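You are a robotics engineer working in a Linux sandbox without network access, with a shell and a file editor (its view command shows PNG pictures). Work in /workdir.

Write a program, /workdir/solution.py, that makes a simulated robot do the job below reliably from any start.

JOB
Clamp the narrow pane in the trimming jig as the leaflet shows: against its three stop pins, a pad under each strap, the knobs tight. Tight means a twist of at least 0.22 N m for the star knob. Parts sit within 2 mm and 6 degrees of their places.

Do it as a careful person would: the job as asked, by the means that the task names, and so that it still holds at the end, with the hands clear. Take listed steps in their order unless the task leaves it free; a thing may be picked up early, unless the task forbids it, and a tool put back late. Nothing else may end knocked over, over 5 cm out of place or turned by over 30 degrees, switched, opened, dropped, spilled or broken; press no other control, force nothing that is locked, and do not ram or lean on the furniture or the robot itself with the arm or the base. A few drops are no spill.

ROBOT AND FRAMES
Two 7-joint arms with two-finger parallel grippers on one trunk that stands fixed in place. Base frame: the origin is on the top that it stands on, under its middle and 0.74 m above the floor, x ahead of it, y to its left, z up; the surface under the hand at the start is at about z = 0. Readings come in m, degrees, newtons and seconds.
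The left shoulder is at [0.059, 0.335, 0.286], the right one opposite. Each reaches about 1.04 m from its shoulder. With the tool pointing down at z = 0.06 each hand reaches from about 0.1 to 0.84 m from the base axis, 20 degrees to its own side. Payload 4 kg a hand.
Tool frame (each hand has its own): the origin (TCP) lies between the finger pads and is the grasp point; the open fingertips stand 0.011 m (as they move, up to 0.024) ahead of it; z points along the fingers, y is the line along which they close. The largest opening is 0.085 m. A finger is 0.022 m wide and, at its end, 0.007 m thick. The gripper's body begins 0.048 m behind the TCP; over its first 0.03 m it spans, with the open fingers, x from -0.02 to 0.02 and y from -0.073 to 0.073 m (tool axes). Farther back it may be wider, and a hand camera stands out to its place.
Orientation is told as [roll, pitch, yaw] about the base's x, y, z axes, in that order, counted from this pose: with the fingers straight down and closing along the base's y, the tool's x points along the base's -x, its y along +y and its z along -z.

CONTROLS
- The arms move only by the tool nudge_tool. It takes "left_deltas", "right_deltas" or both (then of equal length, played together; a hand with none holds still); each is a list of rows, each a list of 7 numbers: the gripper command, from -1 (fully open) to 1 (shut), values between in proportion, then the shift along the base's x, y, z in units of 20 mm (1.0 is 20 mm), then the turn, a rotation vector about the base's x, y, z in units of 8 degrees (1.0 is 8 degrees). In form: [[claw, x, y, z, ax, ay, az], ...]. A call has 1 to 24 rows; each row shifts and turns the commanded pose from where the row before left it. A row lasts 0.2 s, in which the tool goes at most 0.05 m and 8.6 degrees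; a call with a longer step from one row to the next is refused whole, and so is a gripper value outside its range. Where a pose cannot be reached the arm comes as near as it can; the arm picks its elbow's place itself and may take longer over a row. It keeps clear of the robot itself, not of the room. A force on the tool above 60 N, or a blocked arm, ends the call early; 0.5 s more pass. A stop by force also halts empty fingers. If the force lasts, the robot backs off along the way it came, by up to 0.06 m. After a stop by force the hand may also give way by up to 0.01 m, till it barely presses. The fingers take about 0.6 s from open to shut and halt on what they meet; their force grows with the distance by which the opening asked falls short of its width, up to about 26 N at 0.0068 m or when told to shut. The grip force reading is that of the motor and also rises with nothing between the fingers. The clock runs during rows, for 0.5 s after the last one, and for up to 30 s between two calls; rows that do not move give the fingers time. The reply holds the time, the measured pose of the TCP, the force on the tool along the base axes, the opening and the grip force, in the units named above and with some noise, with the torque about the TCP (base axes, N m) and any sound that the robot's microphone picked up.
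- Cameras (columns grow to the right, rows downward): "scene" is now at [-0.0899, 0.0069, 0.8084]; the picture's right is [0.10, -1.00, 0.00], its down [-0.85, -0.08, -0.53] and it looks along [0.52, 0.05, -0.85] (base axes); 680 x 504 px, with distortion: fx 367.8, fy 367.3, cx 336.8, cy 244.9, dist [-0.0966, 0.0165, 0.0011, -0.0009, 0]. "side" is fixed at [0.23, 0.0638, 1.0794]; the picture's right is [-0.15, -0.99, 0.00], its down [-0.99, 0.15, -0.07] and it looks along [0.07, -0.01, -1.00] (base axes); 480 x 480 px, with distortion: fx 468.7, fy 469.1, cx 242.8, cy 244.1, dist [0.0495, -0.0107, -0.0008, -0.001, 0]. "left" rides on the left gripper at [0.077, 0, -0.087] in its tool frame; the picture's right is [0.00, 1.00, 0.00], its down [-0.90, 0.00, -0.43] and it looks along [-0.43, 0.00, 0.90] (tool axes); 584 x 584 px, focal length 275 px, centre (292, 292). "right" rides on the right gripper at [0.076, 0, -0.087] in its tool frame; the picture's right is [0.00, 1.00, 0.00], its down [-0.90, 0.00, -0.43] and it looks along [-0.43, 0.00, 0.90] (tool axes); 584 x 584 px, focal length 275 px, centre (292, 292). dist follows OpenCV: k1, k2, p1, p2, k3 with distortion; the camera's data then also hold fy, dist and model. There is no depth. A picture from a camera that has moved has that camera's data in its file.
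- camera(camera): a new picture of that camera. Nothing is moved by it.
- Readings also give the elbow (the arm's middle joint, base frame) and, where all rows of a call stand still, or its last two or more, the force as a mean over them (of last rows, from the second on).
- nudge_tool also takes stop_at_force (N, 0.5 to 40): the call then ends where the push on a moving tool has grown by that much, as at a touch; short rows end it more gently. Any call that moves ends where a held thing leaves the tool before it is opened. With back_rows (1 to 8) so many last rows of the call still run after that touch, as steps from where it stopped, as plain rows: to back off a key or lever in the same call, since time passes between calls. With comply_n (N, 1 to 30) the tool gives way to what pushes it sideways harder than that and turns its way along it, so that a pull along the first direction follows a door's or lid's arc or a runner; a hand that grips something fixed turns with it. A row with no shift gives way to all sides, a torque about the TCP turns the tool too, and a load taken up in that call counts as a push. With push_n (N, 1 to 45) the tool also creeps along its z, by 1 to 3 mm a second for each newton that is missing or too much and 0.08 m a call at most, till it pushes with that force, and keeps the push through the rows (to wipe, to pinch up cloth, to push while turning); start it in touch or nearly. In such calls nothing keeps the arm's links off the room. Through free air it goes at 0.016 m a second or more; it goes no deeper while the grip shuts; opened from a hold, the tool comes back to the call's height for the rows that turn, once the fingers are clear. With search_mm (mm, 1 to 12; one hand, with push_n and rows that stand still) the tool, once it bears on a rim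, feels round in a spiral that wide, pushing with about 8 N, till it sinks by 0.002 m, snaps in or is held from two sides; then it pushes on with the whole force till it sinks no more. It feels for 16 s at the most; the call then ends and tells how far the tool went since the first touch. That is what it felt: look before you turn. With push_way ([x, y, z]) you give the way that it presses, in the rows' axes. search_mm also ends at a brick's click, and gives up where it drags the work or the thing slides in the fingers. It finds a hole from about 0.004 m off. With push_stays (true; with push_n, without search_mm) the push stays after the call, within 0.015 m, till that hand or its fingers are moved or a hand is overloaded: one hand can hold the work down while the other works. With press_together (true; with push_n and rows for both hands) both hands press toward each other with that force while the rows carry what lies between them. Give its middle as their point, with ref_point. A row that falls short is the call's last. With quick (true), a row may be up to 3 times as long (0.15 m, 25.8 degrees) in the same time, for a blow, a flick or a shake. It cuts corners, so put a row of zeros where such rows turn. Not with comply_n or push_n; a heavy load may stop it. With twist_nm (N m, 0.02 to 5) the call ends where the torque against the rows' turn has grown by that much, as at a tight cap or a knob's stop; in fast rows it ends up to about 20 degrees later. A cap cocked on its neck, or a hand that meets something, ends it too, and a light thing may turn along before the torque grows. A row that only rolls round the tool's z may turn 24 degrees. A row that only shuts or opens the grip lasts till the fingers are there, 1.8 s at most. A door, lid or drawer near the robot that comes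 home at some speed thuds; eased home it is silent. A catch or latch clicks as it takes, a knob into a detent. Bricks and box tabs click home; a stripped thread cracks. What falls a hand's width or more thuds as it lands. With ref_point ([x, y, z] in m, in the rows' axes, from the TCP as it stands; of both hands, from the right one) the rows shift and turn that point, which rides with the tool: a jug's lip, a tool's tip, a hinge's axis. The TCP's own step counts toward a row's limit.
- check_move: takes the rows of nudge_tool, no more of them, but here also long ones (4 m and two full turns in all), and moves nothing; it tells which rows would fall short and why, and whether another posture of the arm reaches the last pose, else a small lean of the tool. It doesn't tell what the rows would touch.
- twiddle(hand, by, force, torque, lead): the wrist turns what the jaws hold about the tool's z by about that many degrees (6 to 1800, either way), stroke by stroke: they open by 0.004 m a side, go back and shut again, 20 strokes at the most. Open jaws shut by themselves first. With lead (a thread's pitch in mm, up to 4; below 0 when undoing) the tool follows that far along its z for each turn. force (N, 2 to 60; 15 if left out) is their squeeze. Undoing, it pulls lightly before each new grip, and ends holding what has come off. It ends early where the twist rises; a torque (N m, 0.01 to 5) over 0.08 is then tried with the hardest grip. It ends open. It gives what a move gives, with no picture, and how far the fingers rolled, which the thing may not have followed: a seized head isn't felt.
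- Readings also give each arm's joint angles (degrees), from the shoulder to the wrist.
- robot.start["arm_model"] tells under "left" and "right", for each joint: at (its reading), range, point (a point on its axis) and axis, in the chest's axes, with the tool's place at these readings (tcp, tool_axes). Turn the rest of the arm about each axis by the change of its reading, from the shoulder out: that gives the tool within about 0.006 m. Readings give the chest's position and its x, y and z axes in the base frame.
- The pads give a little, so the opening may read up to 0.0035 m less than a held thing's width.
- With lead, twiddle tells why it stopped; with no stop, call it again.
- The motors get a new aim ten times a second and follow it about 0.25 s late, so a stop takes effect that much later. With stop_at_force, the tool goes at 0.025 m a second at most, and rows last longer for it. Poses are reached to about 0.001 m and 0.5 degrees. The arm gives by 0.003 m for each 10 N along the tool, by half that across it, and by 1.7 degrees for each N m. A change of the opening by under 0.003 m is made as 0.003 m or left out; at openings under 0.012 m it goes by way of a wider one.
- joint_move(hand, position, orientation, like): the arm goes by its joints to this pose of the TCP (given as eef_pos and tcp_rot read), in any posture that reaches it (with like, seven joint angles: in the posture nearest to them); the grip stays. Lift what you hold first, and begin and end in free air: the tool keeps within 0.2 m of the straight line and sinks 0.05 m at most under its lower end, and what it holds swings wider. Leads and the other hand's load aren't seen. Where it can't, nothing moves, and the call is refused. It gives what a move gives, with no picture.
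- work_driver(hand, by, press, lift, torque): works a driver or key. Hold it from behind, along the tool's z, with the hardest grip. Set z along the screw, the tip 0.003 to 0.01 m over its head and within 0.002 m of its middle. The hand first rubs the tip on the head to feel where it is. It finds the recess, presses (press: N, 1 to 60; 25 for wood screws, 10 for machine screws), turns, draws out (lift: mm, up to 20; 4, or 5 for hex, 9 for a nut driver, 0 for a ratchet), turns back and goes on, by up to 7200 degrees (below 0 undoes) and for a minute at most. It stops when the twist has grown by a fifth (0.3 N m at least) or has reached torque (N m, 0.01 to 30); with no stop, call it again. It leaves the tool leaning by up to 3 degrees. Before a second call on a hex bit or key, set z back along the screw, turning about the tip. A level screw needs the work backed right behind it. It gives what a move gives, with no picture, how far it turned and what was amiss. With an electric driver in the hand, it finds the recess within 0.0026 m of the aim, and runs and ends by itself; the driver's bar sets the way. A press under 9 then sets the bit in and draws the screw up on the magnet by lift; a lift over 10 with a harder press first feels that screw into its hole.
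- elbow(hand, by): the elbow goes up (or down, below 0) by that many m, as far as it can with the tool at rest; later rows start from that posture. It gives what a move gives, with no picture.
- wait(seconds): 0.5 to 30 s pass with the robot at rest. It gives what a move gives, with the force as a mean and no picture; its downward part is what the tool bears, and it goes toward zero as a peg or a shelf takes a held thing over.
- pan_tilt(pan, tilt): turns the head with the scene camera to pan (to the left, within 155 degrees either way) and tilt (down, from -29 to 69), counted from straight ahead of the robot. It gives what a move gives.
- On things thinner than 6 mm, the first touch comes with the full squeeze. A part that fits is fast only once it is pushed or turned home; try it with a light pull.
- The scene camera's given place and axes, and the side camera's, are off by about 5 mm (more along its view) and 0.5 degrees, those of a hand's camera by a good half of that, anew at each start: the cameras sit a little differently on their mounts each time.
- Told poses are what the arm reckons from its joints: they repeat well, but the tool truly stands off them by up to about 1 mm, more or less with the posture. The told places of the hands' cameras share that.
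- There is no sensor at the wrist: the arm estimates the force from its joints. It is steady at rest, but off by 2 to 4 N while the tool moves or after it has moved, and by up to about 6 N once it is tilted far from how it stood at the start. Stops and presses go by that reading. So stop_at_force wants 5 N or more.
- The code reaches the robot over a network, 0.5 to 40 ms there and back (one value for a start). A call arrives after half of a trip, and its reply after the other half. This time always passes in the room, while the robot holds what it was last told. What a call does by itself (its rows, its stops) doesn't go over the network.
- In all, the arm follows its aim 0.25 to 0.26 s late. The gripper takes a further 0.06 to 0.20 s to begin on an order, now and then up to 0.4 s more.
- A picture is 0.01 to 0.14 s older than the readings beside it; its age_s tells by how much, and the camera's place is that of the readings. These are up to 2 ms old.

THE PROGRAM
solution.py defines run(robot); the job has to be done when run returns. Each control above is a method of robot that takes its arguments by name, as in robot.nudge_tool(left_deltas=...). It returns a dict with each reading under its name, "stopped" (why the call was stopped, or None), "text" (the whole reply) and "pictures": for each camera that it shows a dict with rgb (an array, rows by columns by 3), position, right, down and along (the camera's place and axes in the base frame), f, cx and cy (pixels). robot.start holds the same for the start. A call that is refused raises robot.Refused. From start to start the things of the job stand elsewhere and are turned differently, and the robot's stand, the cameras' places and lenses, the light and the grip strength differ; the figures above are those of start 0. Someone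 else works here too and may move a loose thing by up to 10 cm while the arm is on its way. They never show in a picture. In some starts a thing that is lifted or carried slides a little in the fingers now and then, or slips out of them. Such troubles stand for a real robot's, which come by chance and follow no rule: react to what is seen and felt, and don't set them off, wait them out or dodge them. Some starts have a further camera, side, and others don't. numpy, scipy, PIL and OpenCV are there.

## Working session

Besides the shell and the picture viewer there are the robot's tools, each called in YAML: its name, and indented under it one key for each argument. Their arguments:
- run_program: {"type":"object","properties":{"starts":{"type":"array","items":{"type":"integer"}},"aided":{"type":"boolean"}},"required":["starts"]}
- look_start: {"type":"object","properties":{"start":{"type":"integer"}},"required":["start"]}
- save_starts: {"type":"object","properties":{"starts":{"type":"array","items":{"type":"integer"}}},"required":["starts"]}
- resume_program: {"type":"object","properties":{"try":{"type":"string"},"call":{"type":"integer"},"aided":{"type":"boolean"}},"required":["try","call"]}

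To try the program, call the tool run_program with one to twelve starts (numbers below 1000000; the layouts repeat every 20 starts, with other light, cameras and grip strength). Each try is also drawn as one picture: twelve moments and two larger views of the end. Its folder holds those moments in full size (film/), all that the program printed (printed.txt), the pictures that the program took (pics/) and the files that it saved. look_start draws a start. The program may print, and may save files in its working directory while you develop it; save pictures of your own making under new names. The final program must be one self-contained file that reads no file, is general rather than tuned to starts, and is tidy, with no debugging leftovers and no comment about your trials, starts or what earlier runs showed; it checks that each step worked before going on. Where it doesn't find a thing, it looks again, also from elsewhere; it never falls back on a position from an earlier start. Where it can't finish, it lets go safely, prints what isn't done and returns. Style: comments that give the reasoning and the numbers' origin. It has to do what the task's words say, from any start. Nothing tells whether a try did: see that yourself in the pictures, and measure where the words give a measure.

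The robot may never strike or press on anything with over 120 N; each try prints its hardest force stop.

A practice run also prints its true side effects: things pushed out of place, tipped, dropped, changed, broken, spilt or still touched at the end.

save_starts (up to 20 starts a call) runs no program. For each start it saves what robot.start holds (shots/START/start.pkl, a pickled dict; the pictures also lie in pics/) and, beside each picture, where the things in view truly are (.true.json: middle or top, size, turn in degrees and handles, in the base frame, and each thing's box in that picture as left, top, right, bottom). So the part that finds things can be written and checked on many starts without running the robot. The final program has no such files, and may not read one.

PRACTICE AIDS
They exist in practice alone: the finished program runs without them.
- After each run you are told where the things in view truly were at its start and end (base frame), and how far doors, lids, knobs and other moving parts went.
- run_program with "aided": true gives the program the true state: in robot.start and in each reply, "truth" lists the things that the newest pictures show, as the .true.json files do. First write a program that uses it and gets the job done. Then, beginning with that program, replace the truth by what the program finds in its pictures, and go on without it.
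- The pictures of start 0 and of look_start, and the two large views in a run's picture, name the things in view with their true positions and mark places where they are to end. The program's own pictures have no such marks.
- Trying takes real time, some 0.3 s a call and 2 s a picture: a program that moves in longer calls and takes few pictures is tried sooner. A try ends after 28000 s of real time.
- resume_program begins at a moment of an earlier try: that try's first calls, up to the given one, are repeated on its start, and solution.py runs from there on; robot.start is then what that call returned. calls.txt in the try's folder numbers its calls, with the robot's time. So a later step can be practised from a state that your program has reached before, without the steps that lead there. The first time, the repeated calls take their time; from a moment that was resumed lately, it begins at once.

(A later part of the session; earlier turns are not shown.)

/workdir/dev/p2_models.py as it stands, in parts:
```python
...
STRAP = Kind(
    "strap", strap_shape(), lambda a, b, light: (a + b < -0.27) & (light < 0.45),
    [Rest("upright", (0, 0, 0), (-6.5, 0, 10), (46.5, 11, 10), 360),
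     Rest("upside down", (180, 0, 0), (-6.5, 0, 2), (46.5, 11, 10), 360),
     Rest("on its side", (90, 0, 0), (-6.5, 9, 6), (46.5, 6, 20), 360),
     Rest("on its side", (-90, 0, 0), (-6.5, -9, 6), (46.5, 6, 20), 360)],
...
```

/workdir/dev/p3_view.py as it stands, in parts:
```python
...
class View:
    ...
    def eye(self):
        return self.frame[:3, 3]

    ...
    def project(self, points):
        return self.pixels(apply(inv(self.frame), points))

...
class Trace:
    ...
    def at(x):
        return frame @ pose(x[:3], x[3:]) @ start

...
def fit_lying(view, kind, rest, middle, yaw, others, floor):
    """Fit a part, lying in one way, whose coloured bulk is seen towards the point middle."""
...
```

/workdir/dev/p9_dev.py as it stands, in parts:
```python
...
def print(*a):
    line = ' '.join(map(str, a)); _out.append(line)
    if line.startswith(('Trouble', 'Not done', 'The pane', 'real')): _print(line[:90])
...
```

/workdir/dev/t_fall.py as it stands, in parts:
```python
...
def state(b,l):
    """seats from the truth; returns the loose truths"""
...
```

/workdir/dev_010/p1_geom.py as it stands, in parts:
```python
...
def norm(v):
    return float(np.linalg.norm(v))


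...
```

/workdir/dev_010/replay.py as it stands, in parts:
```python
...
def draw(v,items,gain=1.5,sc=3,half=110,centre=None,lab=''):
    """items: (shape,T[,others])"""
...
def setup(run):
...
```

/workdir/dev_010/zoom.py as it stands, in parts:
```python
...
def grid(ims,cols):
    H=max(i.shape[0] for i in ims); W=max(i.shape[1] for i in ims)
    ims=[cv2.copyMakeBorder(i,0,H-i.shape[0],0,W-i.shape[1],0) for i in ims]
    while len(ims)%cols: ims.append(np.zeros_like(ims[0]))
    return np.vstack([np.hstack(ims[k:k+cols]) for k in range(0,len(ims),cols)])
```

run_program:
  starts: [1016,1004,1008,1001,1002,1012,1007,1003,1013,1017,1019,1000]
  aided: true

```text
start 1016: the program ran to its end; ended at 1466 s after 556 calls; force stops 0; side effects: none; picture: runs/012_start1016/film.png
truly, at the start (base frame, m): stop pin middle [0.334, 0.252, 0.017], turned -57.0 degrees; stop pin middle [0.491, 0.27, 0.017], turned -134.0 degrees; stop pin middle [0.502, 0.052, 0.017], turned 141.0 degrees; narrow framed pane middle [0.2, 0.174, 0.005], turned -77.0 degrees; plywood pad middle [0.233, -0.115, 0.006], turned 7.0 degrees; short clamp strap middle [0.387, -0.192, 0.006], turned -95.0 degrees; plywood pad middle [0.069, -0.107, 0.006], turned 38.0 degrees; short clamp strap middle [0.375, -0.142, 0.006], turned -93.0 degrees; star knob middle [0.335, -0.247, 0.011], turned -63.0 degrees; star knob middle [0.401, -0.412, 0.011], turned -113.0 degrees; leaflet middle [0.667, 0.039, 0.133], turned -83.0 degrees; pin block middle [0.405, 0.27, 0.01], turned -90.0 degrees; tape measure middle [0.725, -0.48, 0.033], turned -115.0 degrees
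truly, at the end (base frame, m): stop pin middle [0.355, 0.085, 0.023], turned -59.0 degrees; stop pin middle [0.318, 0.05, 0.023], turned -147.0 degrees; stop pin middle [0.318, -0.05, 0.023], turned -165.0 degrees; narrow framed pane middle [0.354, 0.0, 0.025], turned -90.0 degrees; plywood pad middle [0.355, 0.045, 0.034], turned 90.0 degrees; short clamp strap middle [0.393, 0.044, 0.046], turned -90.0 degrees; plywood pad middle [0.355, -0.045, 0.034], turned 90.0 degrees; short clamp strap middle [0.392, -0.046, 0.046], turned -90.0 degrees; star knob middle [0.399, -0.045, 0.063], turned -92.0 degrees; star knob middle [0.399, 0.045, 0.063], turned -93.0 degrees
Trouble: DROPPED stop pin.
Trouble: DROPPED stop pin.
Trouble: DROPPED pane.
Trouble: DROPPED strap.
Trouble: the left arm fell short of [ 388. -172.  134.].
The pane is clamped.
real 1726 cpu 331

start 1004: the program ran to its end; ended at 1466 s after 639 calls; force stops 0; side effects: none; picture: runs/012_start1004/film.png
truly, at the start (base frame, m): stop pin middle [0.489, 0.353, 0.017], turned 87.0 degrees; stop pin middle [0.48, 0.219, 0.017], turned 86.0 degrees; stop pin middle [0.42, 0.162, 0.009], turned -175.0 degrees; narrow framed pane middle [0.276, 0.31, 0.005], turned -84.0 degrees; plywood pad middle [0.217, -0.059, 0.006], turned -28.0 degrees; short clamp strap middle [0.339, -0.195, 0.006], turned -67.0 degrees; plywood pad middle [0.31, -0.285, 0.006], turned 109.0 degrees; short clamp strap middle [0.473, -0.201, 0.006], turned -83.0 degrees; star knob middle [0.216, -0.216, 0.011], turned 149.0 degrees; star knob middle [0.381, -0.281, 0.011], turned 31.0 degrees; pin block middle [0.405, 0.27, 0.01], turned -90.0 degrees; leaflet middle [0.678, 0.079, 0.133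], turned -85.0 degrees; tape measure middle [0.725, -0.48, 0.033], turned -115.0 degrees
truly, at the end (base frame, m): stop pin middle [0.319, 0.05, 0.023], turned -156.0 degrees; stop pin middle [0.318, -0.05, 0.023], turned 46.0 degrees; stop pin middle [0.355, 0.084, 0.023], turned -18.0 degrees; narrow framed pane middle [0.355, 0.0, 0.025], turned -90.0 degrees; plywood pad middle [0.355, 0.045, 0.034], turned 90.0 degrees; short clamp strap middle [0.392, -0.046, 0.046], turned -90.0 degrees; plywood pad middle [0.355, -0.045, 0.034], turned 90.0 degrees; short clamp strap middle [0.393, 0.044, 0.046], turned -90.0 degrees; star knob middle [0.399, -0.045, 0.063], turned 146.0 degrees; star knob middle [0.399, 0.045, 0.063], turned 0.0 degrees
Trouble: DROPPED stop pin.
Trouble: DROPPED stop pin.
Trouble: DROPPED pad.
Trouble: the pad isn't where it seemed to be.
Trouble: the part is no longer where it was.
The pane is clamped.
real 1541 cpu 211

start 1008: the program ran to its end; ended at 3978 s after 1538 calls; force stops 0; side effects: none; picture: runs/012_start1008/film.png
truly, at the start (base frame, m): stop pin middle [0.268, 0.037, 0.017], turned -120.0 degrees; stop pin middle [0.259, 0.118, 0.017], turned -124.0 degrees; stop pin middle [0.442, 0.073, 0.017], turned 52.0 degrees; narrow framed pane middle [0.152, 0.072, 0.005], turned -47.0 degrees; plywood pad middle [0.138, -0.29, 0.006], turned -177.0 degrees; short clamp strap middle [0.373, -0.403, 0.006], turned 1.0 degrees; plywood pad middle [0.16, -0.422, 0.006], turned -23.0 degrees; short clamp strap middle [0.47, -0.527, 0.006], turned 179.0 degrees; star knob middle [0.261, -0.633, 0.011], turned 106.0 degrees; star knob middle [0.358, -0.558, 0.011], turned 171.0 degrees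; leaflet middle [0.6, -0.222, 0.133], turned -93.0 degrees; pin block middle [0.355, 0.07, 0.01], turned -90.0 degrees
truly, at the end (base frame, m): stop pin middle [0.268, -0.25, 0.023], turned -60.0 degrees; stop pin middle [0.268, -0.15, 0.023], turned -123.0 degrees; stop pin middle [0.305, -0.116, 0.023], turned 24.0 degrees; narrow framed pane middle [0.304, -0.2, 0.025], turned 90.0 degrees; plywood pad middle [0.305, -0.155, 0.034], turned -90.0 degrees; short clamp strap middle [0.342, -0.155, 0.046], turned -90.0 degrees; plywood pad middle [0.305, -0.245, 0.034], turned 90.0 degrees; short clamp strap middle [0.342, -0.245, 0.046], turned -90.0 degrees; star knob middle [0.349, -0.155, 0.063], turned 142.0 degrees; star knob middle [0.37, -0.195, 0.031], turned 63.0 degrees
Trouble: DROPPED stop pin.
Trouble: DROPPED stop pin.
Trouble: DROPPED stop pin.
Trouble: DROPPED pane.
Trouble: the pad slipped out of the right hand.
Trouble: DROPPED strap.
Trouble: DROPPED strap.
Trouble: DROPPED star knob.
Trouble: the left arm fell short of [ 380. -202.  134.].
Trouble: a star knob is nowhere to be seen.
Trouble: the part is no longer where it was.
Trouble: the part is no longer where it was.
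Trouble: the part is no longer where it was.
Trouble: the star knob isn't where it seemed to be.
Trouble: the part is no longer where it was.
Trouble: a star knob is nowhere to be seen.
Trouble: a star knob is nowhere to be seen.
Trouble: the part is no longer where it was.
Trouble: the star knob isn't where it seemed to be.
Trouble: the part is no longer where it was.
Trouble: the part is no longer where it was.
Not done: right star knob.
real 3917 cpu 1432

start 1001: the program ran to its end; ended at 1747 s after 810 calls; force stops 0; side effects: none; picture: runs/012_start1001/film.png
truly, at the start (base frame, m): stop pin middle [0.285, 0.277, 0.017], turned -149.0 degrees; stop pin middle [0.423, 0.266, 0.017], turned -134.0 degrees; stop pin middle [0.466, 0.204, 0.017], turned -169.0 degrees; narrow framed pane middle [0.099, 0.165, 0.005], turned 33.0 degrees; plywood pad middle [0.141, 0.051, 0.006], turned 128.0 degrees; short clamp strap middle [0.388, -0.186, 0.006], turned -61.0 degrees; plywood pad middle [0.132, -0.185, 0.006], turned 59.0 degrees; short clamp strap middle [0.269, -0.158, 0.006], turned 54.0 degrees; star knob middle [0.17, -0.313, 0.011], turned -134.0 degrees; star knob middle [0.306, -0.369, 0.011], turned -79.0 degrees; leaflet middle [0.568, -0.04, 0.133], turned -95.0 degrees; pin block middle [0.355, 0.32, 0.01], turned -90.0 degrees
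truly, at the end (base frame, m): stop pin middle [0.305, 0.134, 0.023], turned -155.0 degrees; stop pin middle [0.268, 0.1, 0.023], turned -15.0 degrees; stop pin middle [0.268, 0.0, 0.023], turned -86.0 degrees; narrow framed pane middle [0.304, 0.049, 0.025], turned 90.0 degrees; plywood pad middle [0.304, 0.005, 0.034], turned 90.0 degrees; short clamp strap middle [0.331, -0.116, 0.011], turned 101.0 degrees; plywood pad middle [0.305, 0.095, 0.034], turned -90.0 degrees; short clamp strap middle [0.342, 0.095, 0.046], turned -90.0 degrees; star knob middle [0.17, -0.313, 0.011], turned -134.0 degrees; star knob middle [0.306, -0.369, 0.011], turned -79.0 degrees
Trouble: DROPPED stop pin.
Trouble: the stop pin slipped out of the right hand.
Trouble: DROPPED stop pin.
Trouble: the stop pin slipped out of the left hand.
Trouble: DROPPED pane.
Trouble: DROPPED pad.
Trouble: the right arm fell short of [310.   2.  50.].
Trouble: the right arm fell short of [311.   4. 154.].
Trouble: DROPPED strap.
Trouble: the right arm fell short of [374. -75. 161.].
Trouble: the right arm fell short of [374. -75. 162.].
Trouble: the right arm fell short of [375. -74. 162.].
Trouble: DROPPED strap.
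Trouble: the part is no longer where it was.
Trouble: the part is no longer where it was.
Trouble: the part is no longer where it was.
Trouble: the part is no longer where it was.
Trouble: the part is no longer where it was.
Trouble: the part is no longer where it was.
Trouble: the part is no longer where it was.
Trouble: the part is no longer where it was.
Not done: right strap, left star knob, right star knob.
real 2126 cpu 589

start 1002: the program ran to its end; ended at 1882 s after 784 calls; force stops 0; side effects: none; picture: runs/012_start1002/film.png
truly, at the start (base frame, m): stop pin middle [0.328, 0.415, 0.017], turned -137.0 degrees; stop pin middle [0.512, 0.236, 0.017], turned 70.0 degrees; stop pin middle [0.425, 0.184, 0.017], turned -83.0 degrees; narrow framed pane middle [0.186, 0.257, 0.005], turned 64.0 degrees; plywood pad middle [0.179, -0.129, 0.006], turned -104.0 degrees; short clamp strap middle [0.37, -0.218, 0.006], turned 96.0 degrees; plywood pad middle [0.21, -0.229, 0.006], turned -9.0 degrees; short clamp strap middle [0.26, -0.299, 0.006], turned -65.0 degrees; star knob middle [0.3, -0.457, 0.011], turned 108.0 degrees; star knob middle [0.443, -0.353, 0.011], turned -54.0 degrees; leaflet middle [0.609, -0.068, 0.133], turned -97.0 degrees; pin block middle [0.405, 0.27, 0.01], turned -90.0 degrees
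truly, at the end (base frame, m): stop pin middle [0.355, 0.084, 0.023], turned 50.0 degrees; stop pin middle [0.319, 0.05, 0.023], turned -129.0 degrees; stop pin middle [0.319, -0.05, 0.023], turned 77.0 degrees; narrow framed pane middle [0.355, 0.0, 0.025], turned 90.0 degrees; plywood pad middle [0.355, 0.044, 0.034], turned -90.0 degrees; short clamp strap middle [0.392, -0.045, 0.046], turned -90.0 degrees; plywood pad middle [0.355, -0.046, 0.034], turned 90.0 degrees; short clamp strap middle [0.392, 0.044, 0.046], turned -90.0 degrees; star knob middle [0.399, 0.045, 0.063], turned 143.0 degrees; star knob middle [0.399, -0.045, 0.063], turned -72.0 degrees
Trouble: the stop pin slipped out of the left hand.
Trouble: the stop pin slipped out of the left hand.
Trouble: the stop pin slipped out of the right hand.
Trouble: DROPPED stop pin.
Trouble: DROPPED stop pin.
Trouble: the pane slipped out of the right hand.
Trouble: DROPPED pane.
Trouble: DROPPED pad.
Trouble: the pad slipped out of the left hand.
Trouble: DROPPED strap.
Trouble: the star knob slipped out of the right hand.
Trouble: DROPPED star knob.
The pane is clamped.
real 2001 cpu 380

start 1012: the program ran to its end; ended at 1763 s after 735 calls; force stops 0; side effects: none; picture: runs/012_start1012/film.png
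truly, at the start (base frame, m): stop pin middle [0.567, 0.281, 0.017], turned -41.0 degrees; stop pin middle [0.396, 0.278, 0.023], turned -100.0 degrees; stop pin middle [0.491, 0.244, 0.017], turned -160.0 degrees; narrow framed pane middle [0.264, 0.254, 0.005], turned -61.0 degrees; plywood pad middle [0.221, -0.111, 0.006], turned 159.0 degrees; short clamp strap middle [0.37, -0.195, 0.006], turned -6.0 degrees; plywood pad middle [0.21, -0.308, 0.006], turned -165.0 degrees; short clamp strap middle [0.286, -0.22, 0.006], turned -101.0 degrees; star knob middle [0.233, -0.377, 0.011], turned -34.0 degrees; star knob middle [0.409, -0.342, 0.011], turned -82.0 degrees; pin block middle [0.396, 0.278, 0.01], turned -100.0 degrees; leaflet middle [0.64, -0.038, 0.133], turned -107.0 degrees
truly, at the end (base frame, m): stop pin middle [0.355, 0.085, 0.023], turned -103.0 degrees; stop pin middle [0.318, 0.05, 0.023], turned -131.0 degrees; stop pin middle [0.318, -0.05, 0.023], turned 39.0 degrees; narrow framed pane middle [0.355, 0.001, 0.025], turned -90.0 degrees; plywood pad middle [0.356, -0.045, 0.034], turned 90.0 degrees; short clamp strap middle [0.393, -0.045, 0.046], turned 90.0 degrees; plywood pad middle [0.355, 0.045, 0.034], turned -90.0 degrees; short clamp strap middle [0.393, 0.045, 0.046], turned -90.0 degrees; star knob middle [0.399, 0.045, 0.063], turned -72.0 degrees; star knob middle [0.399, -0.045, 0.063], turned 152.0 degrees
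Trouble: DROPPED stop pin.
Trouble: DROPPED pad.
Trouble: DROPPED strap.
Trouble: DROPPED star knob.
Trouble: the part is no longer where it was.
Trouble: the part is no longer where it was.
Trouble: the part is no longer where it was.
Trouble: the part is no longer where it was.
Trouble: the part is no longer where it was.
Trouble: the part is no longer where it was.
The pane is clamped.
real 1890 cpu 345

start 1007: the program ran to its end; ended at 1383 s after 588 calls; force stops 0; side effects: none; picture: runs/012_start1007/film.png
truly, at the start (base frame, m): stop pin middle [0.344, 0.385, 0.017], turned 165.0 degrees; stop pin middle [0.361, 0.298, 0.017], turned -101.0 degrees; stop pin middle [0.489, 0.114, 0.023], turned -92.0 degrees; narrow framed pane middle [0.174, 0.254, 0.005], turned -69.0 degrees; plywood pad middle [0.144, -0.029, 0.006], turned 171.0 degrees; short clamp strap middle [0.397, -0.205, 0.006], turned -45.0 degrees; plywood pad middle [0.288, -0.234, 0.006], turned -7.0 degrees; short clamp strap middle [0.418, -0.323, 0.006], turned 61.0 degrees; star knob middle [0.186, -0.392, 0.011], turned -139.0 degrees; star knob middle [0.459, -0.44, 0.011], turned 1.0 degrees; pin block middle [0.491, 0.164, 0.01], turned -92.0 degrees; leaflet middle [0.636, 0.017, 0.133], turned -92.0 degrees
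truly, at the end (base frame, m): stop pin middle [0.319, -0.05, 0.023], turned 38.0 degrees; stop pin middle [0.355, 0.084, 0.023], turned -132.0 degrees; stop pin middle [0.319, 0.05, 0.023], turned -123.0 degrees; narrow framed pane middle [0.355, 0.0, 0.025], turned -90.0 degrees; plywood pad middle [0.355, -0.045, 0.034], turned 90.0 degrees; short clamp strap middle [0.392, 0.045, 0.046], turned -90.0 degrees; plywood pad middle [0.355, 0.044, 0.034], turned 91.0 degrees; short clamp strap middle [0.392, -0.045, 0.046], turned -90.0 degrees; star knob middle [0.399, -0.045, 0.063], turned -176.0 degrees; star knob middle [0.399, 0.045, 0.063], turned 28.0 degrees
Trouble: DROPPED stop pin.
Trouble: DROPPED pad.
Trouble: the pad slipped out of the left hand.
Trouble: DROPPED strap.
Trouble: DROPPED star knob.
The pane is clamped.
real 1472 cpu 197

start 1003: the program ran to its end; ended at 1461 s after 704 calls; force stops 0; side effects: none; picture: runs/012_start1003/film.png
truly, at the start (base frame, m): stop pin middle [0.333, 0.309, 0.017], turned 121.0 degrees; stop pin middle [0.581, 0.191, 0.017], turned 97.0 degrees; stop pin middle [0.508, 0.125, 0.017], turned -28.0 degrees; narrow framed pane middle [0.267, 0.246, 0.005], turned -88.0 degrees; plywood pad middle [0.203, -0.042, 0.006], turned 37.0 degrees; short clamp strap middle [0.436, -0.19, 0.006], turned 101.0 degrees; plywood pad middle [0.209, -0.186, 0.006], turned -93.0 degrees; short clamp strap middle [0.321, -0.273, 0.006], turned -40.0 degrees; star knob middle [0.179, -0.321, 0.011], turned 1.0 degrees; star knob middle [0.452, -0.336, 0.011], turned -145.0 degrees; pin block middle [0.405, 0.27, 0.01], turned -90.0 degrees; leaflet middle [0.678, -0.124, 0.133], turned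 -81.0 degrees
truly, at the end (base frame, m): stop pin middle [0.355, 0.084, 0.023], turned 118.0 degrees; stop pin middle [0.318, 0.05, 0.023], turned 68.0 degrees; stop pin middle [0.318, -0.05, 0.023], turned -60.0 degrees; narrow framed pane middle [0.354, 0.001, 0.025], turned -90.0 degrees; plywood pad middle [0.355, 0.044, 0.034], turned 90.0 degrees; short clamp strap middle [0.392, -0.046, 0.046], turned -90.0 degrees; plywood pad middle [0.355, -0.045, 0.034], turned -90.0 degrees; short clamp strap middle [0.392, 0.045, 0.046], turned -90.0 degrees; star knob middle [0.399, 0.045, 0.063], turned -7.0 degrees; star knob middle [0.397, -0.27, 0.011], turned -127.0 degrees
Trouble: the pane slipped out of the right hand.
Trouble: the pad isn't where it seemed to be.
Trouble: DROPPED strap.
Trouble: DROPPED strap.
Trouble: the strap slipped out of the left hand.
Trouble: the strap slipped out of the left hand.
Trouble: DROPPED star knob.
Trouble: DROPPED star knob.
Trouble: the part is no longer where it was.
Trouble: the part is no longer where it was.
Trouble: the part is no longer where it was.
Trouble: the part is no longer where it was.
Trouble: the part is no longer where it was.
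Trouble: the part is no longer where it was.
Trouble: the part is no longer where it was.
Trouble: the part is no longer where it was.
Trouble: the part is no longer where it was.
Trouble: the part is no longer where it was.
Trouble: the part is no longer where it was.
Trouble: the part is no longer where it was.
Trouble: the part is no longer where it was.
Not done: right star knob.
real 1646 cpu 313

start 1013: the program ran to its end; ended at 1456 s after 538 calls; force stops 0; side effects: none; picture: runs/012_start1013/film.png
truly, at the start (base frame, m): stop pin middle [0.284, 0.024, 0.017], turned -118.0 degrees; stop pin middle [0.459, 0.111, 0.017], turned -40.0 degrees; stop pin middle [0.45, -0.045, 0.017], turned 51.0 degrees; narrow framed pane middle [0.165, -0.007, 0.005], turned 148.0 degrees; plywood pad middle [0.186, -0.375, 0.006], turned 66.0 degrees; short clamp strap middle [0.433, -0.324, 0.006], turned -45.0 degrees; plywood pad middle [0.327, -0.491, 0.006], turned -3.0 degrees; short clamp strap middle [0.35, -0.412, 0.006], turned 175.0 degrees; star knob middle [0.171, -0.528, 0.011], turned -121.0 degrees; star knob middle [0.465, -0.55, 0.011], turned -167.0 degrees; leaflet middle [0.634, -0.139, 0.133], turned -82.0 degrees; pin block middle [0.355, 0.07, 0.01], turned -90.0 degrees
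truly, at the end (base frame, m): stop pin middle [0.268, -0.25, 0.023], turned -90.0 degrees; stop pin middle [0.268, -0.15, 0.023], turned -89.0 degrees; stop pin middle [0.305, -0.116, 0.023], turned 20.0 degrees; narrow framed pane middle [0.304, -0.201, 0.025], turned 90.0 degrees; plywood pad middle [0.306, -0.155, 0.034], turned 90.0 degrees; short clamp strap middle [0.342, -0.246, 0.046], turned -90.0 degrees; plywood pad middle [0.305, -0.246, 0.034], turned -90.0 degrees; short clamp strap middle [0.342, -0.155, 0.046], turned -90.0 degrees; star knob middle [0.349, -0.155, 0.063], turned -95.0 degrees; star knob middle [0.349, -0.245, 0.063], turned -150.0 degrees
Trouble: DROPPED stop pin.
Trouble: DROPPED stop pin.
Trouble: DROPPED pad.
Trouble: the part is no longer where it was.
Trouble: DROPPED strap.
The pane is clamped.
real 1599 cpu 223

start 1017: the program ran to its end; ended at 1209 s after 497 calls; force stops 0; side effects: none; picture: runs/012_start1017/film.png
truly, at the start (base frame, m): stop pin middle [0.512, 0.227, 0.017], turned 61.0 degrees; stop pin middle [0.317, 0.109, 0.017], turned -150.0 degrees; stop pin middle [0.507, 0.044, 0.017], turned -150.0 degrees; narrow framed pane middle [0.159, 0.02, 0.005], turned -75.0 degrees; plywood pad middle [0.186, -0.192, 0.006], turned -96.0 degrees; short clamp strap middle [0.397, -0.289, 0.006], turned -149.0 degrees; plywood pad middle [0.26, -0.358, 0.006], turned 157.0 degrees; short clamp strap middle [0.476, -0.294, 0.006], turned 16.0 degrees; star knob middle [0.189, -0.322, 0.011], turned -101.0 degrees; star knob middle [0.268, -0.457, 0.011], turned 120.0 degrees; leaflet middle [0.657, -0.097, 0.133], turned -85.0 degrees; pin block middle [0.405, 0.17, 0.01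], turned -90.0 degrees
truly, at the end (base frame, m): stop pin middle [0.318, -0.15, 0.023], turned -163.0 degrees; stop pin middle [0.355, -0.016, 0.023], turned -152.0 degrees; stop pin middle [0.318, -0.05, 0.023], turned -179.0 degrees; narrow framed pane middle [0.355, -0.1, 0.025], turned 90.0 degrees; plywood pad middle [0.355, -0.145, 0.034], turned -90.0 degrees; short clamp strap middle [0.393, -0.145, 0.046], turned -90.0 degrees; plywood pad middle [0.355, -0.055, 0.034], turned -90.0 degrees; short clamp strap middle [0.393, -0.055, 0.046], turned -90.0 degrees; star knob middle [0.399, -0.145, 0.063], turned -126.0 degrees; star knob middle [0.399, -0.055, 0.063], turned 147.0 degrees
Trouble: DROPPED stop pin.
Trouble: DROPPED pad.
Trouble: DROPPED strap.
The pane is clamped.
real 1251 cpu 148

start 1019: the program ran to its end; ended at 1218 s after 519 calls; force stops 0; side effects: none; picture: runs/012_start1019/film.png
truly, at the start (base frame, m): stop pin middle [0.361, -0.083, 0.017], turned -104.0 degrees; stop pin middle [0.467, 0.045, 0.017], turned -152.0 degrees; stop pin middle [0.469, -0.09, 0.017], turned -128.0 degrees; narrow framed pane middle [0.216, -0.004, 0.005], turned 158.0 degrees; plywood pad middle [0.187, -0.365, 0.006], turned -11.0 degrees; short clamp strap middle [0.382, -0.483, 0.006], turned 104.0 degrees; plywood pad middle [0.265, -0.417, 0.006], turned -133.0 degrees; short clamp strap middle [0.395, -0.64, 0.006], turned -177.0 degrees; star knob middle [0.166, -0.529, 0.011], turned 79.0 degrees; star knob middle [0.314, -0.631, 0.011], turned 38.0 degrees; leaflet middle [0.586, -0.359, 0.133], turned -102.0 degrees; pin block middle [0.405, 0.02, 0.01], turned -90.0 degrees
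truly, at the end (base frame, m): stop pin middle [0.355, -0.165, 0.023], turned -105.0 degrees; stop pin middle [0.318, -0.2, 0.023], turned -17.0 degrees; stop pin middle [0.318, -0.3, 0.023], turned -111.0 degrees; narrow framed pane middle [0.354, -0.25, 0.025], turned 90.0 degrees; plywood pad middle [0.355, -0.205, 0.034], turned -90.0 degrees; short clamp strap middle [0.393, -0.205, 0.046], turned -90.0 degrees; plywood pad middle [0.354, -0.295, 0.034], turned -90.0 degrees; short clamp strap middle [0.392, -0.295, 0.046], turned -90.0 degrees; star knob middle [0.399, -0.205, 0.063], turned 84.0 degrees; star knob middle [0.399, -0.295, 0.063], turned 48.0 degrees; brass end plate middle [0.405, 0.9, 0.005], turned -90.0 degrees
Trouble: the stop pin isn't where it seemed to be.
Trouble: DROPPED stop pin.
Trouble: DROPPED stop pin.
Trouble: DROPPED pane.
The pane is clamped.
real 1355 cpu 168

start 1000: the program ran to its end; ended at 1382 s after 585 calls; force stops 0; side effects: none; picture: runs/012_start1000/film.png
truly, at the start (base frame, m): stop pin middle [0.623, 0.271, 0.017], turned -155.0 degrees; stop pin middle [0.467, 0.415, 0.017], turned 75.0 degrees; stop pin middle [0.341, 0.265, 0.017], turned 166.0 degrees; narrow framed pane middle [0.208, 0.266, 0.005], turned -80.0 degrees; plywood pad middle [0.214, 0.067, 0.006], turned 170.0 degrees; short clamp strap middle [0.424, -0.089, 0.006], turned -36.0 degrees; plywood pad middle [0.265, -0.182, 0.006], turned 146.0 degrees; short clamp strap middle [0.305, -0.061, 0.006], turned -93.0 degrees; star knob middle [0.25, -0.292, 0.011], turned 73.0 degrees; star knob middle [0.345, -0.218, 0.011], turned -38.0 degrees; leaflet middle [0.602, -0.022, 0.133], turned -91.0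 degrees; pin block middle [0.405, 0.37, 0.01], turned -90.0 degrees; masking tape middle [0.715, 0.58, 0.013], turned -90.0 degrees
truly, at the end (base frame, m): stop pin middle [0.318, 0.15, 0.023], turned 176.0 degrees; stop pin middle [0.355, 0.185, 0.023], turned 15.0 degrees; stop pin middle [0.318, 0.05, 0.023], turned 112.0 degrees; narrow framed pane middle [0.355, 0.101, 0.025], turned -90.0 degrees; plywood pad middle [0.356, 0.145, 0.034], turned 90.0 degrees; short clamp strap middle [0.393, 0.055, 0.046], turned -90.0 degrees; plywood pad middle [0.356, 0.055, 0.034], turned 90.0 degrees; short clamp strap middle [0.393, 0.145, 0.046], turned -90.0 degrees; star knob middle [0.399, 0.145, 0.063], turned 90.0 degrees; star knob middle [0.399, 0.055, 0.063], turned -59.0 degrees
Trouble: DROPPED stop pin.
Trouble: DROPPED stop pin.
Trouble: DROPPED pad.
Trouble: DROPPED star knob.
The pane is clamped.
real 1422 cpu 173
```

```bash
cd /workdir/runs; f(){ grep -v "hop \|\[pic\|  jig \|  load \|judge\|cal view" $1/dev.txt | cut -c1-330; }; f 012_start1012 | sed -n '/DROP .*strap/,/== left star/p' | head -50; echo; f 012_start1012 | sed -n '/DROP .*star knob/,$p' | head -40
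```

```text
DROP tumble strap [ 386. -107.  131.]
Trouble: DROPPED strap.
== right strap t=640
      things: pin block [395. 278.  19.] 0.52/0.88; star knob [ 233. -378.   18.] 0.94/0.79; star knob [ 409. -342.   18.] 0.51/0.84
      things: pin block [395. 278.  19.] 0.52/0.88; star knob [ 233. -378.   18.] 0.94/0.79; star knob [ 409. -342.   18.] 0.51/0.84; strap ASKEW [488. -59.  19.] 0.83/0.73
== right strap t=658
   pick strap upright [488. -59.  19.] left lean 8 cost 1.8 spare 12 None
      things: pin block [395. 278.  19.] 0.52/0.88; star knob [ 233. -378.   18.] 0.94/0.79; star knob [ 409. -342.   18.] 0.51/0.84; strap ASKEW [488. -58.  20.] 0.85/0.81
      two views [ 0.01 -0.47  0.77] 0.78 [490.5 -55.2   9.9] 34.2 ASKEW 15
      gripped 22.1 [-0.6 -1.3 -0.2]
   put strap on the bench [200.   4.  28.] lean 13 cost 2.4 spare 12
      things: pin block [395. 278.  19.] 0.52/0.88; star knob [ 233. -378.   18.] 0.94/0.79; star knob [ 409. -342.   18.] 0.51/0.84; strap [200.   4.  10.] 1.00/0.79
== right strap t=718
   pick strap upright [200.   4.  10.] left lean 0 cost 0.4 spare 12 None
      things: pin block [395. 278.  19.] 0.52/0.88; star knob [ 233. -378.   18.] 0.94/0.79; star knob [ 409. -342.   18.] 0.51/0.84; strap UPSIDE DOWN [200.   4.  10.] 1.00/0.81
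   pick strap upside down [200.   4.  10.] left lean 60 cost 10.4 spare 12 None
      things: pin block [395. 278.  19.] 0.52/0.88; star knob [ 233. -378.   18.] 0.94/0.79; star knob [ 409. -342.   18.] 0.51/0.84; strap UPSIDE DOWN [199.   4.  10.] 0.83/0.88
      two views [ 0.04 -0.03 -0.04] 0.82 [199.2  10.5  12. ] 89.9 
      gripped 22.1 [1.  0.8 1.2]
   put strap on the bench [200. -20.  52.] lean 50 cost 9.2 spare 12
      things: pin block [395. 278.  19.] 0.52/0.88; star knob [ 233. -378.   18.] 0.94/0.79; star knob [ 409. -342.   18.] 0.51/0.84; strap [199. -34.  10.] 0.82/0.83
== right strap t=770
   pick strap upright [199. -34.  10.] left lean 0 cost 0.3 spare 12 None
      things: pin block [395. 278.  19.] 0.52/0.88; star knob [ 233. -378.   18.] 0.94/0.79; star knob [ 409. -342.   18.] 0.51/0.84; strap [200. -35.  10.] 0.96/0.76
      two views [ 0.05  0.33 -0.36] 0.74 [200.5 -27.9  -0.4] 89.3 
      gripped 22.1 [-1.8  0.   0.5]
   put strap in right strap [397. -46.  66.] lean 0 cost 0.5 spare 12
      lowered [-0.17 -0.35  1.29] [-0.7 -2.8 -0.3] False
== left star knob t=812

DROP jig star knob [ 417. -151.  117.]
Trouble: DROPPED star knob.
== right star knob t=1124
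      things: pin block [395. 278.  19.] 0.52/0.88
      things: pin block [395. 278.  19.] 0.52/0.88
      things: pin block [395. 278.  19.] 0.52/0.88
      things: pin block [395. 278.  19.] 0.52/0.88; star knob [ 394. -299.   18.] 0.71/0.72
== right star knob t=1150
   pick star knob upright [ 394. -299.   18.] right lean 0 cost 0.4 spare 12 None
      things: pin block [395. 278.  19.] 0.52/0.88
Trouble: the part is no longer where it was.
== right star knob t=1159
      things: pin block [395. 278.  19.] 0.52/0.88
== right star knob t=1168
      things: pin block [395. 278.  19.] 0.52/0.88
      things: pin block [395. 278.  19.] 0.52/0.88; star knob [ 393. -299.   18.] 0.62/0.70
   pick star knob upright [ 393. -299.   18.] right lean 0 cost 0.4 spare 12 None
      things: pin block [395. 278.  19.] 0.52/0.88
Trouble: the part is no longer where it was.
== right star knob t=1194
      things: pin block [395. 278.  19.] 0.52/0.88
== right star knob t=1206
      things: pin block [395. 278.  19.] 0.52/0.88
      things: pin block [395. 278.  19.] 0.52/0.88; star knob ON ITS SIDE [ 391. -297.   17.] 0.62/0.75
   pick star knob on its side [ 391. -297.   17.] left lean 30 cost 4.5 spare 12 None
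      things: pin block [395. 278.  19.] 0.52/0.88
Trouble: the part is no longer where it was.
== right star knob t=1245
      things: pin block [395. 278.  19.] 0.52/0.88
== right star knob t=1258
      things: pin block [398. 277.  19.] 0.62/0.88; star knob UPSIDE DOWN [ 400. -303.    8.] 0.74/0.77
   pick star knob upside down [ 400. -303.    8.] left lean 45 cost 4.6 spare 12 None
      things: pin block [398. 277.  19.] 0.62/0.88
Trouble: the part is no longer where it was.
== right star knob t=1285
      things: pin block [398. 277.  19.] 0.62/0.88
== right star knob t=1289
      things: pin block [398. 277.  19.] 0.62/0.88
      things: pin block [398. 277.  19.] 0.62/0.88; star knob [ 393. -299.   18.] 0.69/0.69
   pick star knob upright [ 393. -299.   18.] right lean 0 cost 0.4 spare 12 None
```

```bash
cd /workdir/dev; cat > t_seq.py <<'EOF'
# crops round a true thing for a range of pictures: run name first last [step]
import sys; exec(open('/workdir/dev/t_fall.py').read().split("\nif __name__")[0])
def crops(run,name,idx,near=None,half=70,sc=2.4,cols=5):
    L,job,b=setup(run); ims=[]
    for i in idx:
        l=L['log'][i]; v=at(b,i)
        tt=[t for k,c,t in state(b,l) if name in t['name']] or [t for t in l['read']['truth_of'] if name in t['name']]
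        if not tt: continue
        t=min(tt,key=lambda t:norm(1000*np.array(t['centre'][:2])-(near if near is not None else v.eye[:2])))
        c=1000*np.array(t['centre']); print(i,l['cam'],c,t['yaw'],t['tilt'],t.get('foot_top_z'))
        ims.append(draw(v,[],centre=np.clip(v.project(c),0,583),half=half,sc=sc,lab='%d tilt %d'%(i,t['tilt'])))
    cv2.imwrite('/workdir/pics/m.png',grid(ims,cols))
if __name__=='__main__':
    crops(sys.argv[1],sys.argv[2],[int(a) for a in sys.argv[3].split(',')],half=int(sys.argv[4]) if len(sys.argv)>4 else 70,sc=336/2/int(sys.argv[4]) if len(sys.argv)>4 else 2.4)
EOF
grep -n "\[pic\|DROP\|pick\|put" ../runs/012_start1012/dev.txt | sed -n '/DROP tumble strap/,/put star/p' | cut -c1-100 | tr '\n' ';' | sed 's/  */ /g'
```

```text
404:DROP tumble strap [ 386. -107. 131.];405:Trouble: DROPPED strap.;407: [pic 72 call 366];414: [pic 73 call 369];417: pick strap upright [488. -59. 19.] left lean 8 cost 1.8 spare 12 None;420: [pic 74 call 373];422: [pic 75 call 376];425: [pic 76 call 382];429: put strap on the bench [200. 4. 28.] lean 13 cost 2.4 spare 12;432: [pic 77 call 391];435: pick strap upright [200. 4. 10.] left lean 0 cost 0.4 spare 12 None;437: [pic 78 call 394];439: pick strap upside down [200. 4. 10.] left lean 60 cost 10.4 spare 12 None;442: [pic 79 call 398];444: [pic 80 call 401];447: [pic 81 call 406];451: put strap on the bench [200. -20. 52.] lean 50 cost 9.2 spare 12;454: [pic 82 call 415];457: pick strap upright [199. -34. 10.] left lean 0 cost 0.3 spare 12 None;460: [pic 83 call 419];462: [pic 84 call 422];465: [pic 85 call 427];469: put strap in right strap [397. -46. 66.] lean 0 cost 0.5 spare 12;472: [pic 86 call 431];476: [pic 87 call 433];482: [pic 88 call 439];493: pick star knob upright [ 233. -378. 18.] left lean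 15 cost 1.5 spare 12 None;497: [pic 89 call 444];499: [pic 90 call 447];502: [pic 91 call 452];506: put star knob in left star knob [400. 46. 94.] lean 15 cost 2.1 spare 12;
```

```bash
cd /workdir/dev; python3 t_seq.py 012_start1012 strap 73,74,77,78,79,80,82,83,84,88 120
```

```text
73 left [486. -59.  17.] -57.0 14 [0.0, 0.034]
74 left [486. -59.  17.] -57.0 14 [0.0, 0.034]
77 left [199.   4.   6.] 0.0 0 [0.0, 0.012]
78 left [199.   4.   6.] 0.0 0 [0.0, 0.012]
79 left [199.   4.   6.] 0.0 0 [0.0, 0.012]
80 left [199.   4.   6.] 0.0 0 [0.0, 0.012]
82 left [200. -34.   6.] 180.0 180 [0.0, 0.012]
83 left [200. -34.   6.] 180.0 180 [0.0, 0.012]
84 left [200. -34.   6.] 180.0 180 [0.0, 0.012]
88 left [393. -45.  46.] 90.0 180 [0.04, 0.052]
```

View /workdir/pics/m.png

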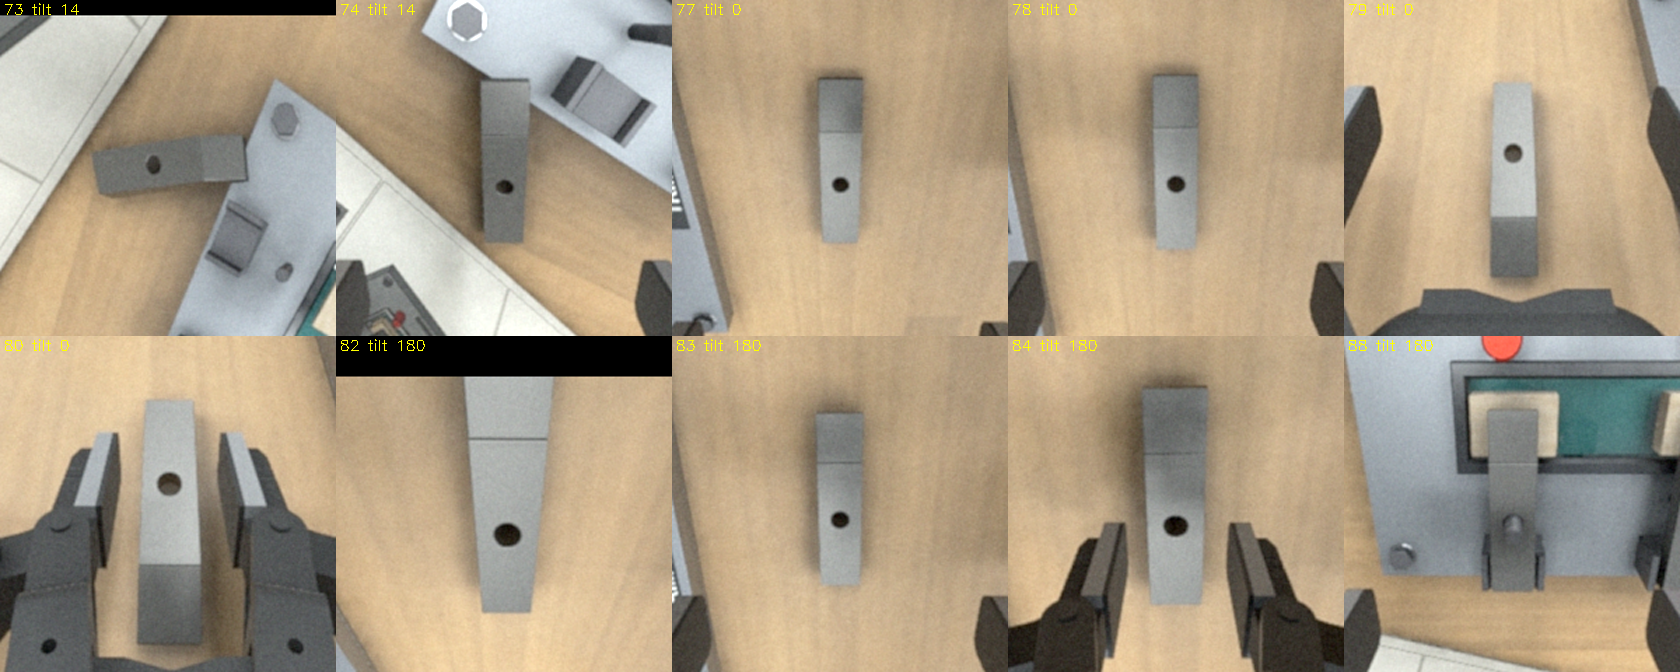

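```bash
cd /workdir/dev; cat > /tmp/d3.py <<'EOF'
import sys; exec(open('/workdir/dev/t_fall.py').read().split("\nif __name__")[0])
L,job,b=setup('012_start1012'); ims=[]
for i in (78,80,83,84):
    l=L['log'][i]; v=at(b,i); k,c,t=[x for x in state(b,l) if x[0] is STRAP][0]
    for rest in STRAP.rests[:2]:
        th=fit_lying(v,STRAP,rest,c,90,[],0); ims.append(draw(v,[(STRAP.shape,th.T)],centre=v.project(c),half=120,sc=1.75,lab='%d %s %.2f'%(i,rest.name,th.quality)))
cv2.imwrite('/workdir/pics/m.png',grid(ims,4))
EOF
python3 /tmp/d3.py
```

```text
(no output)
```

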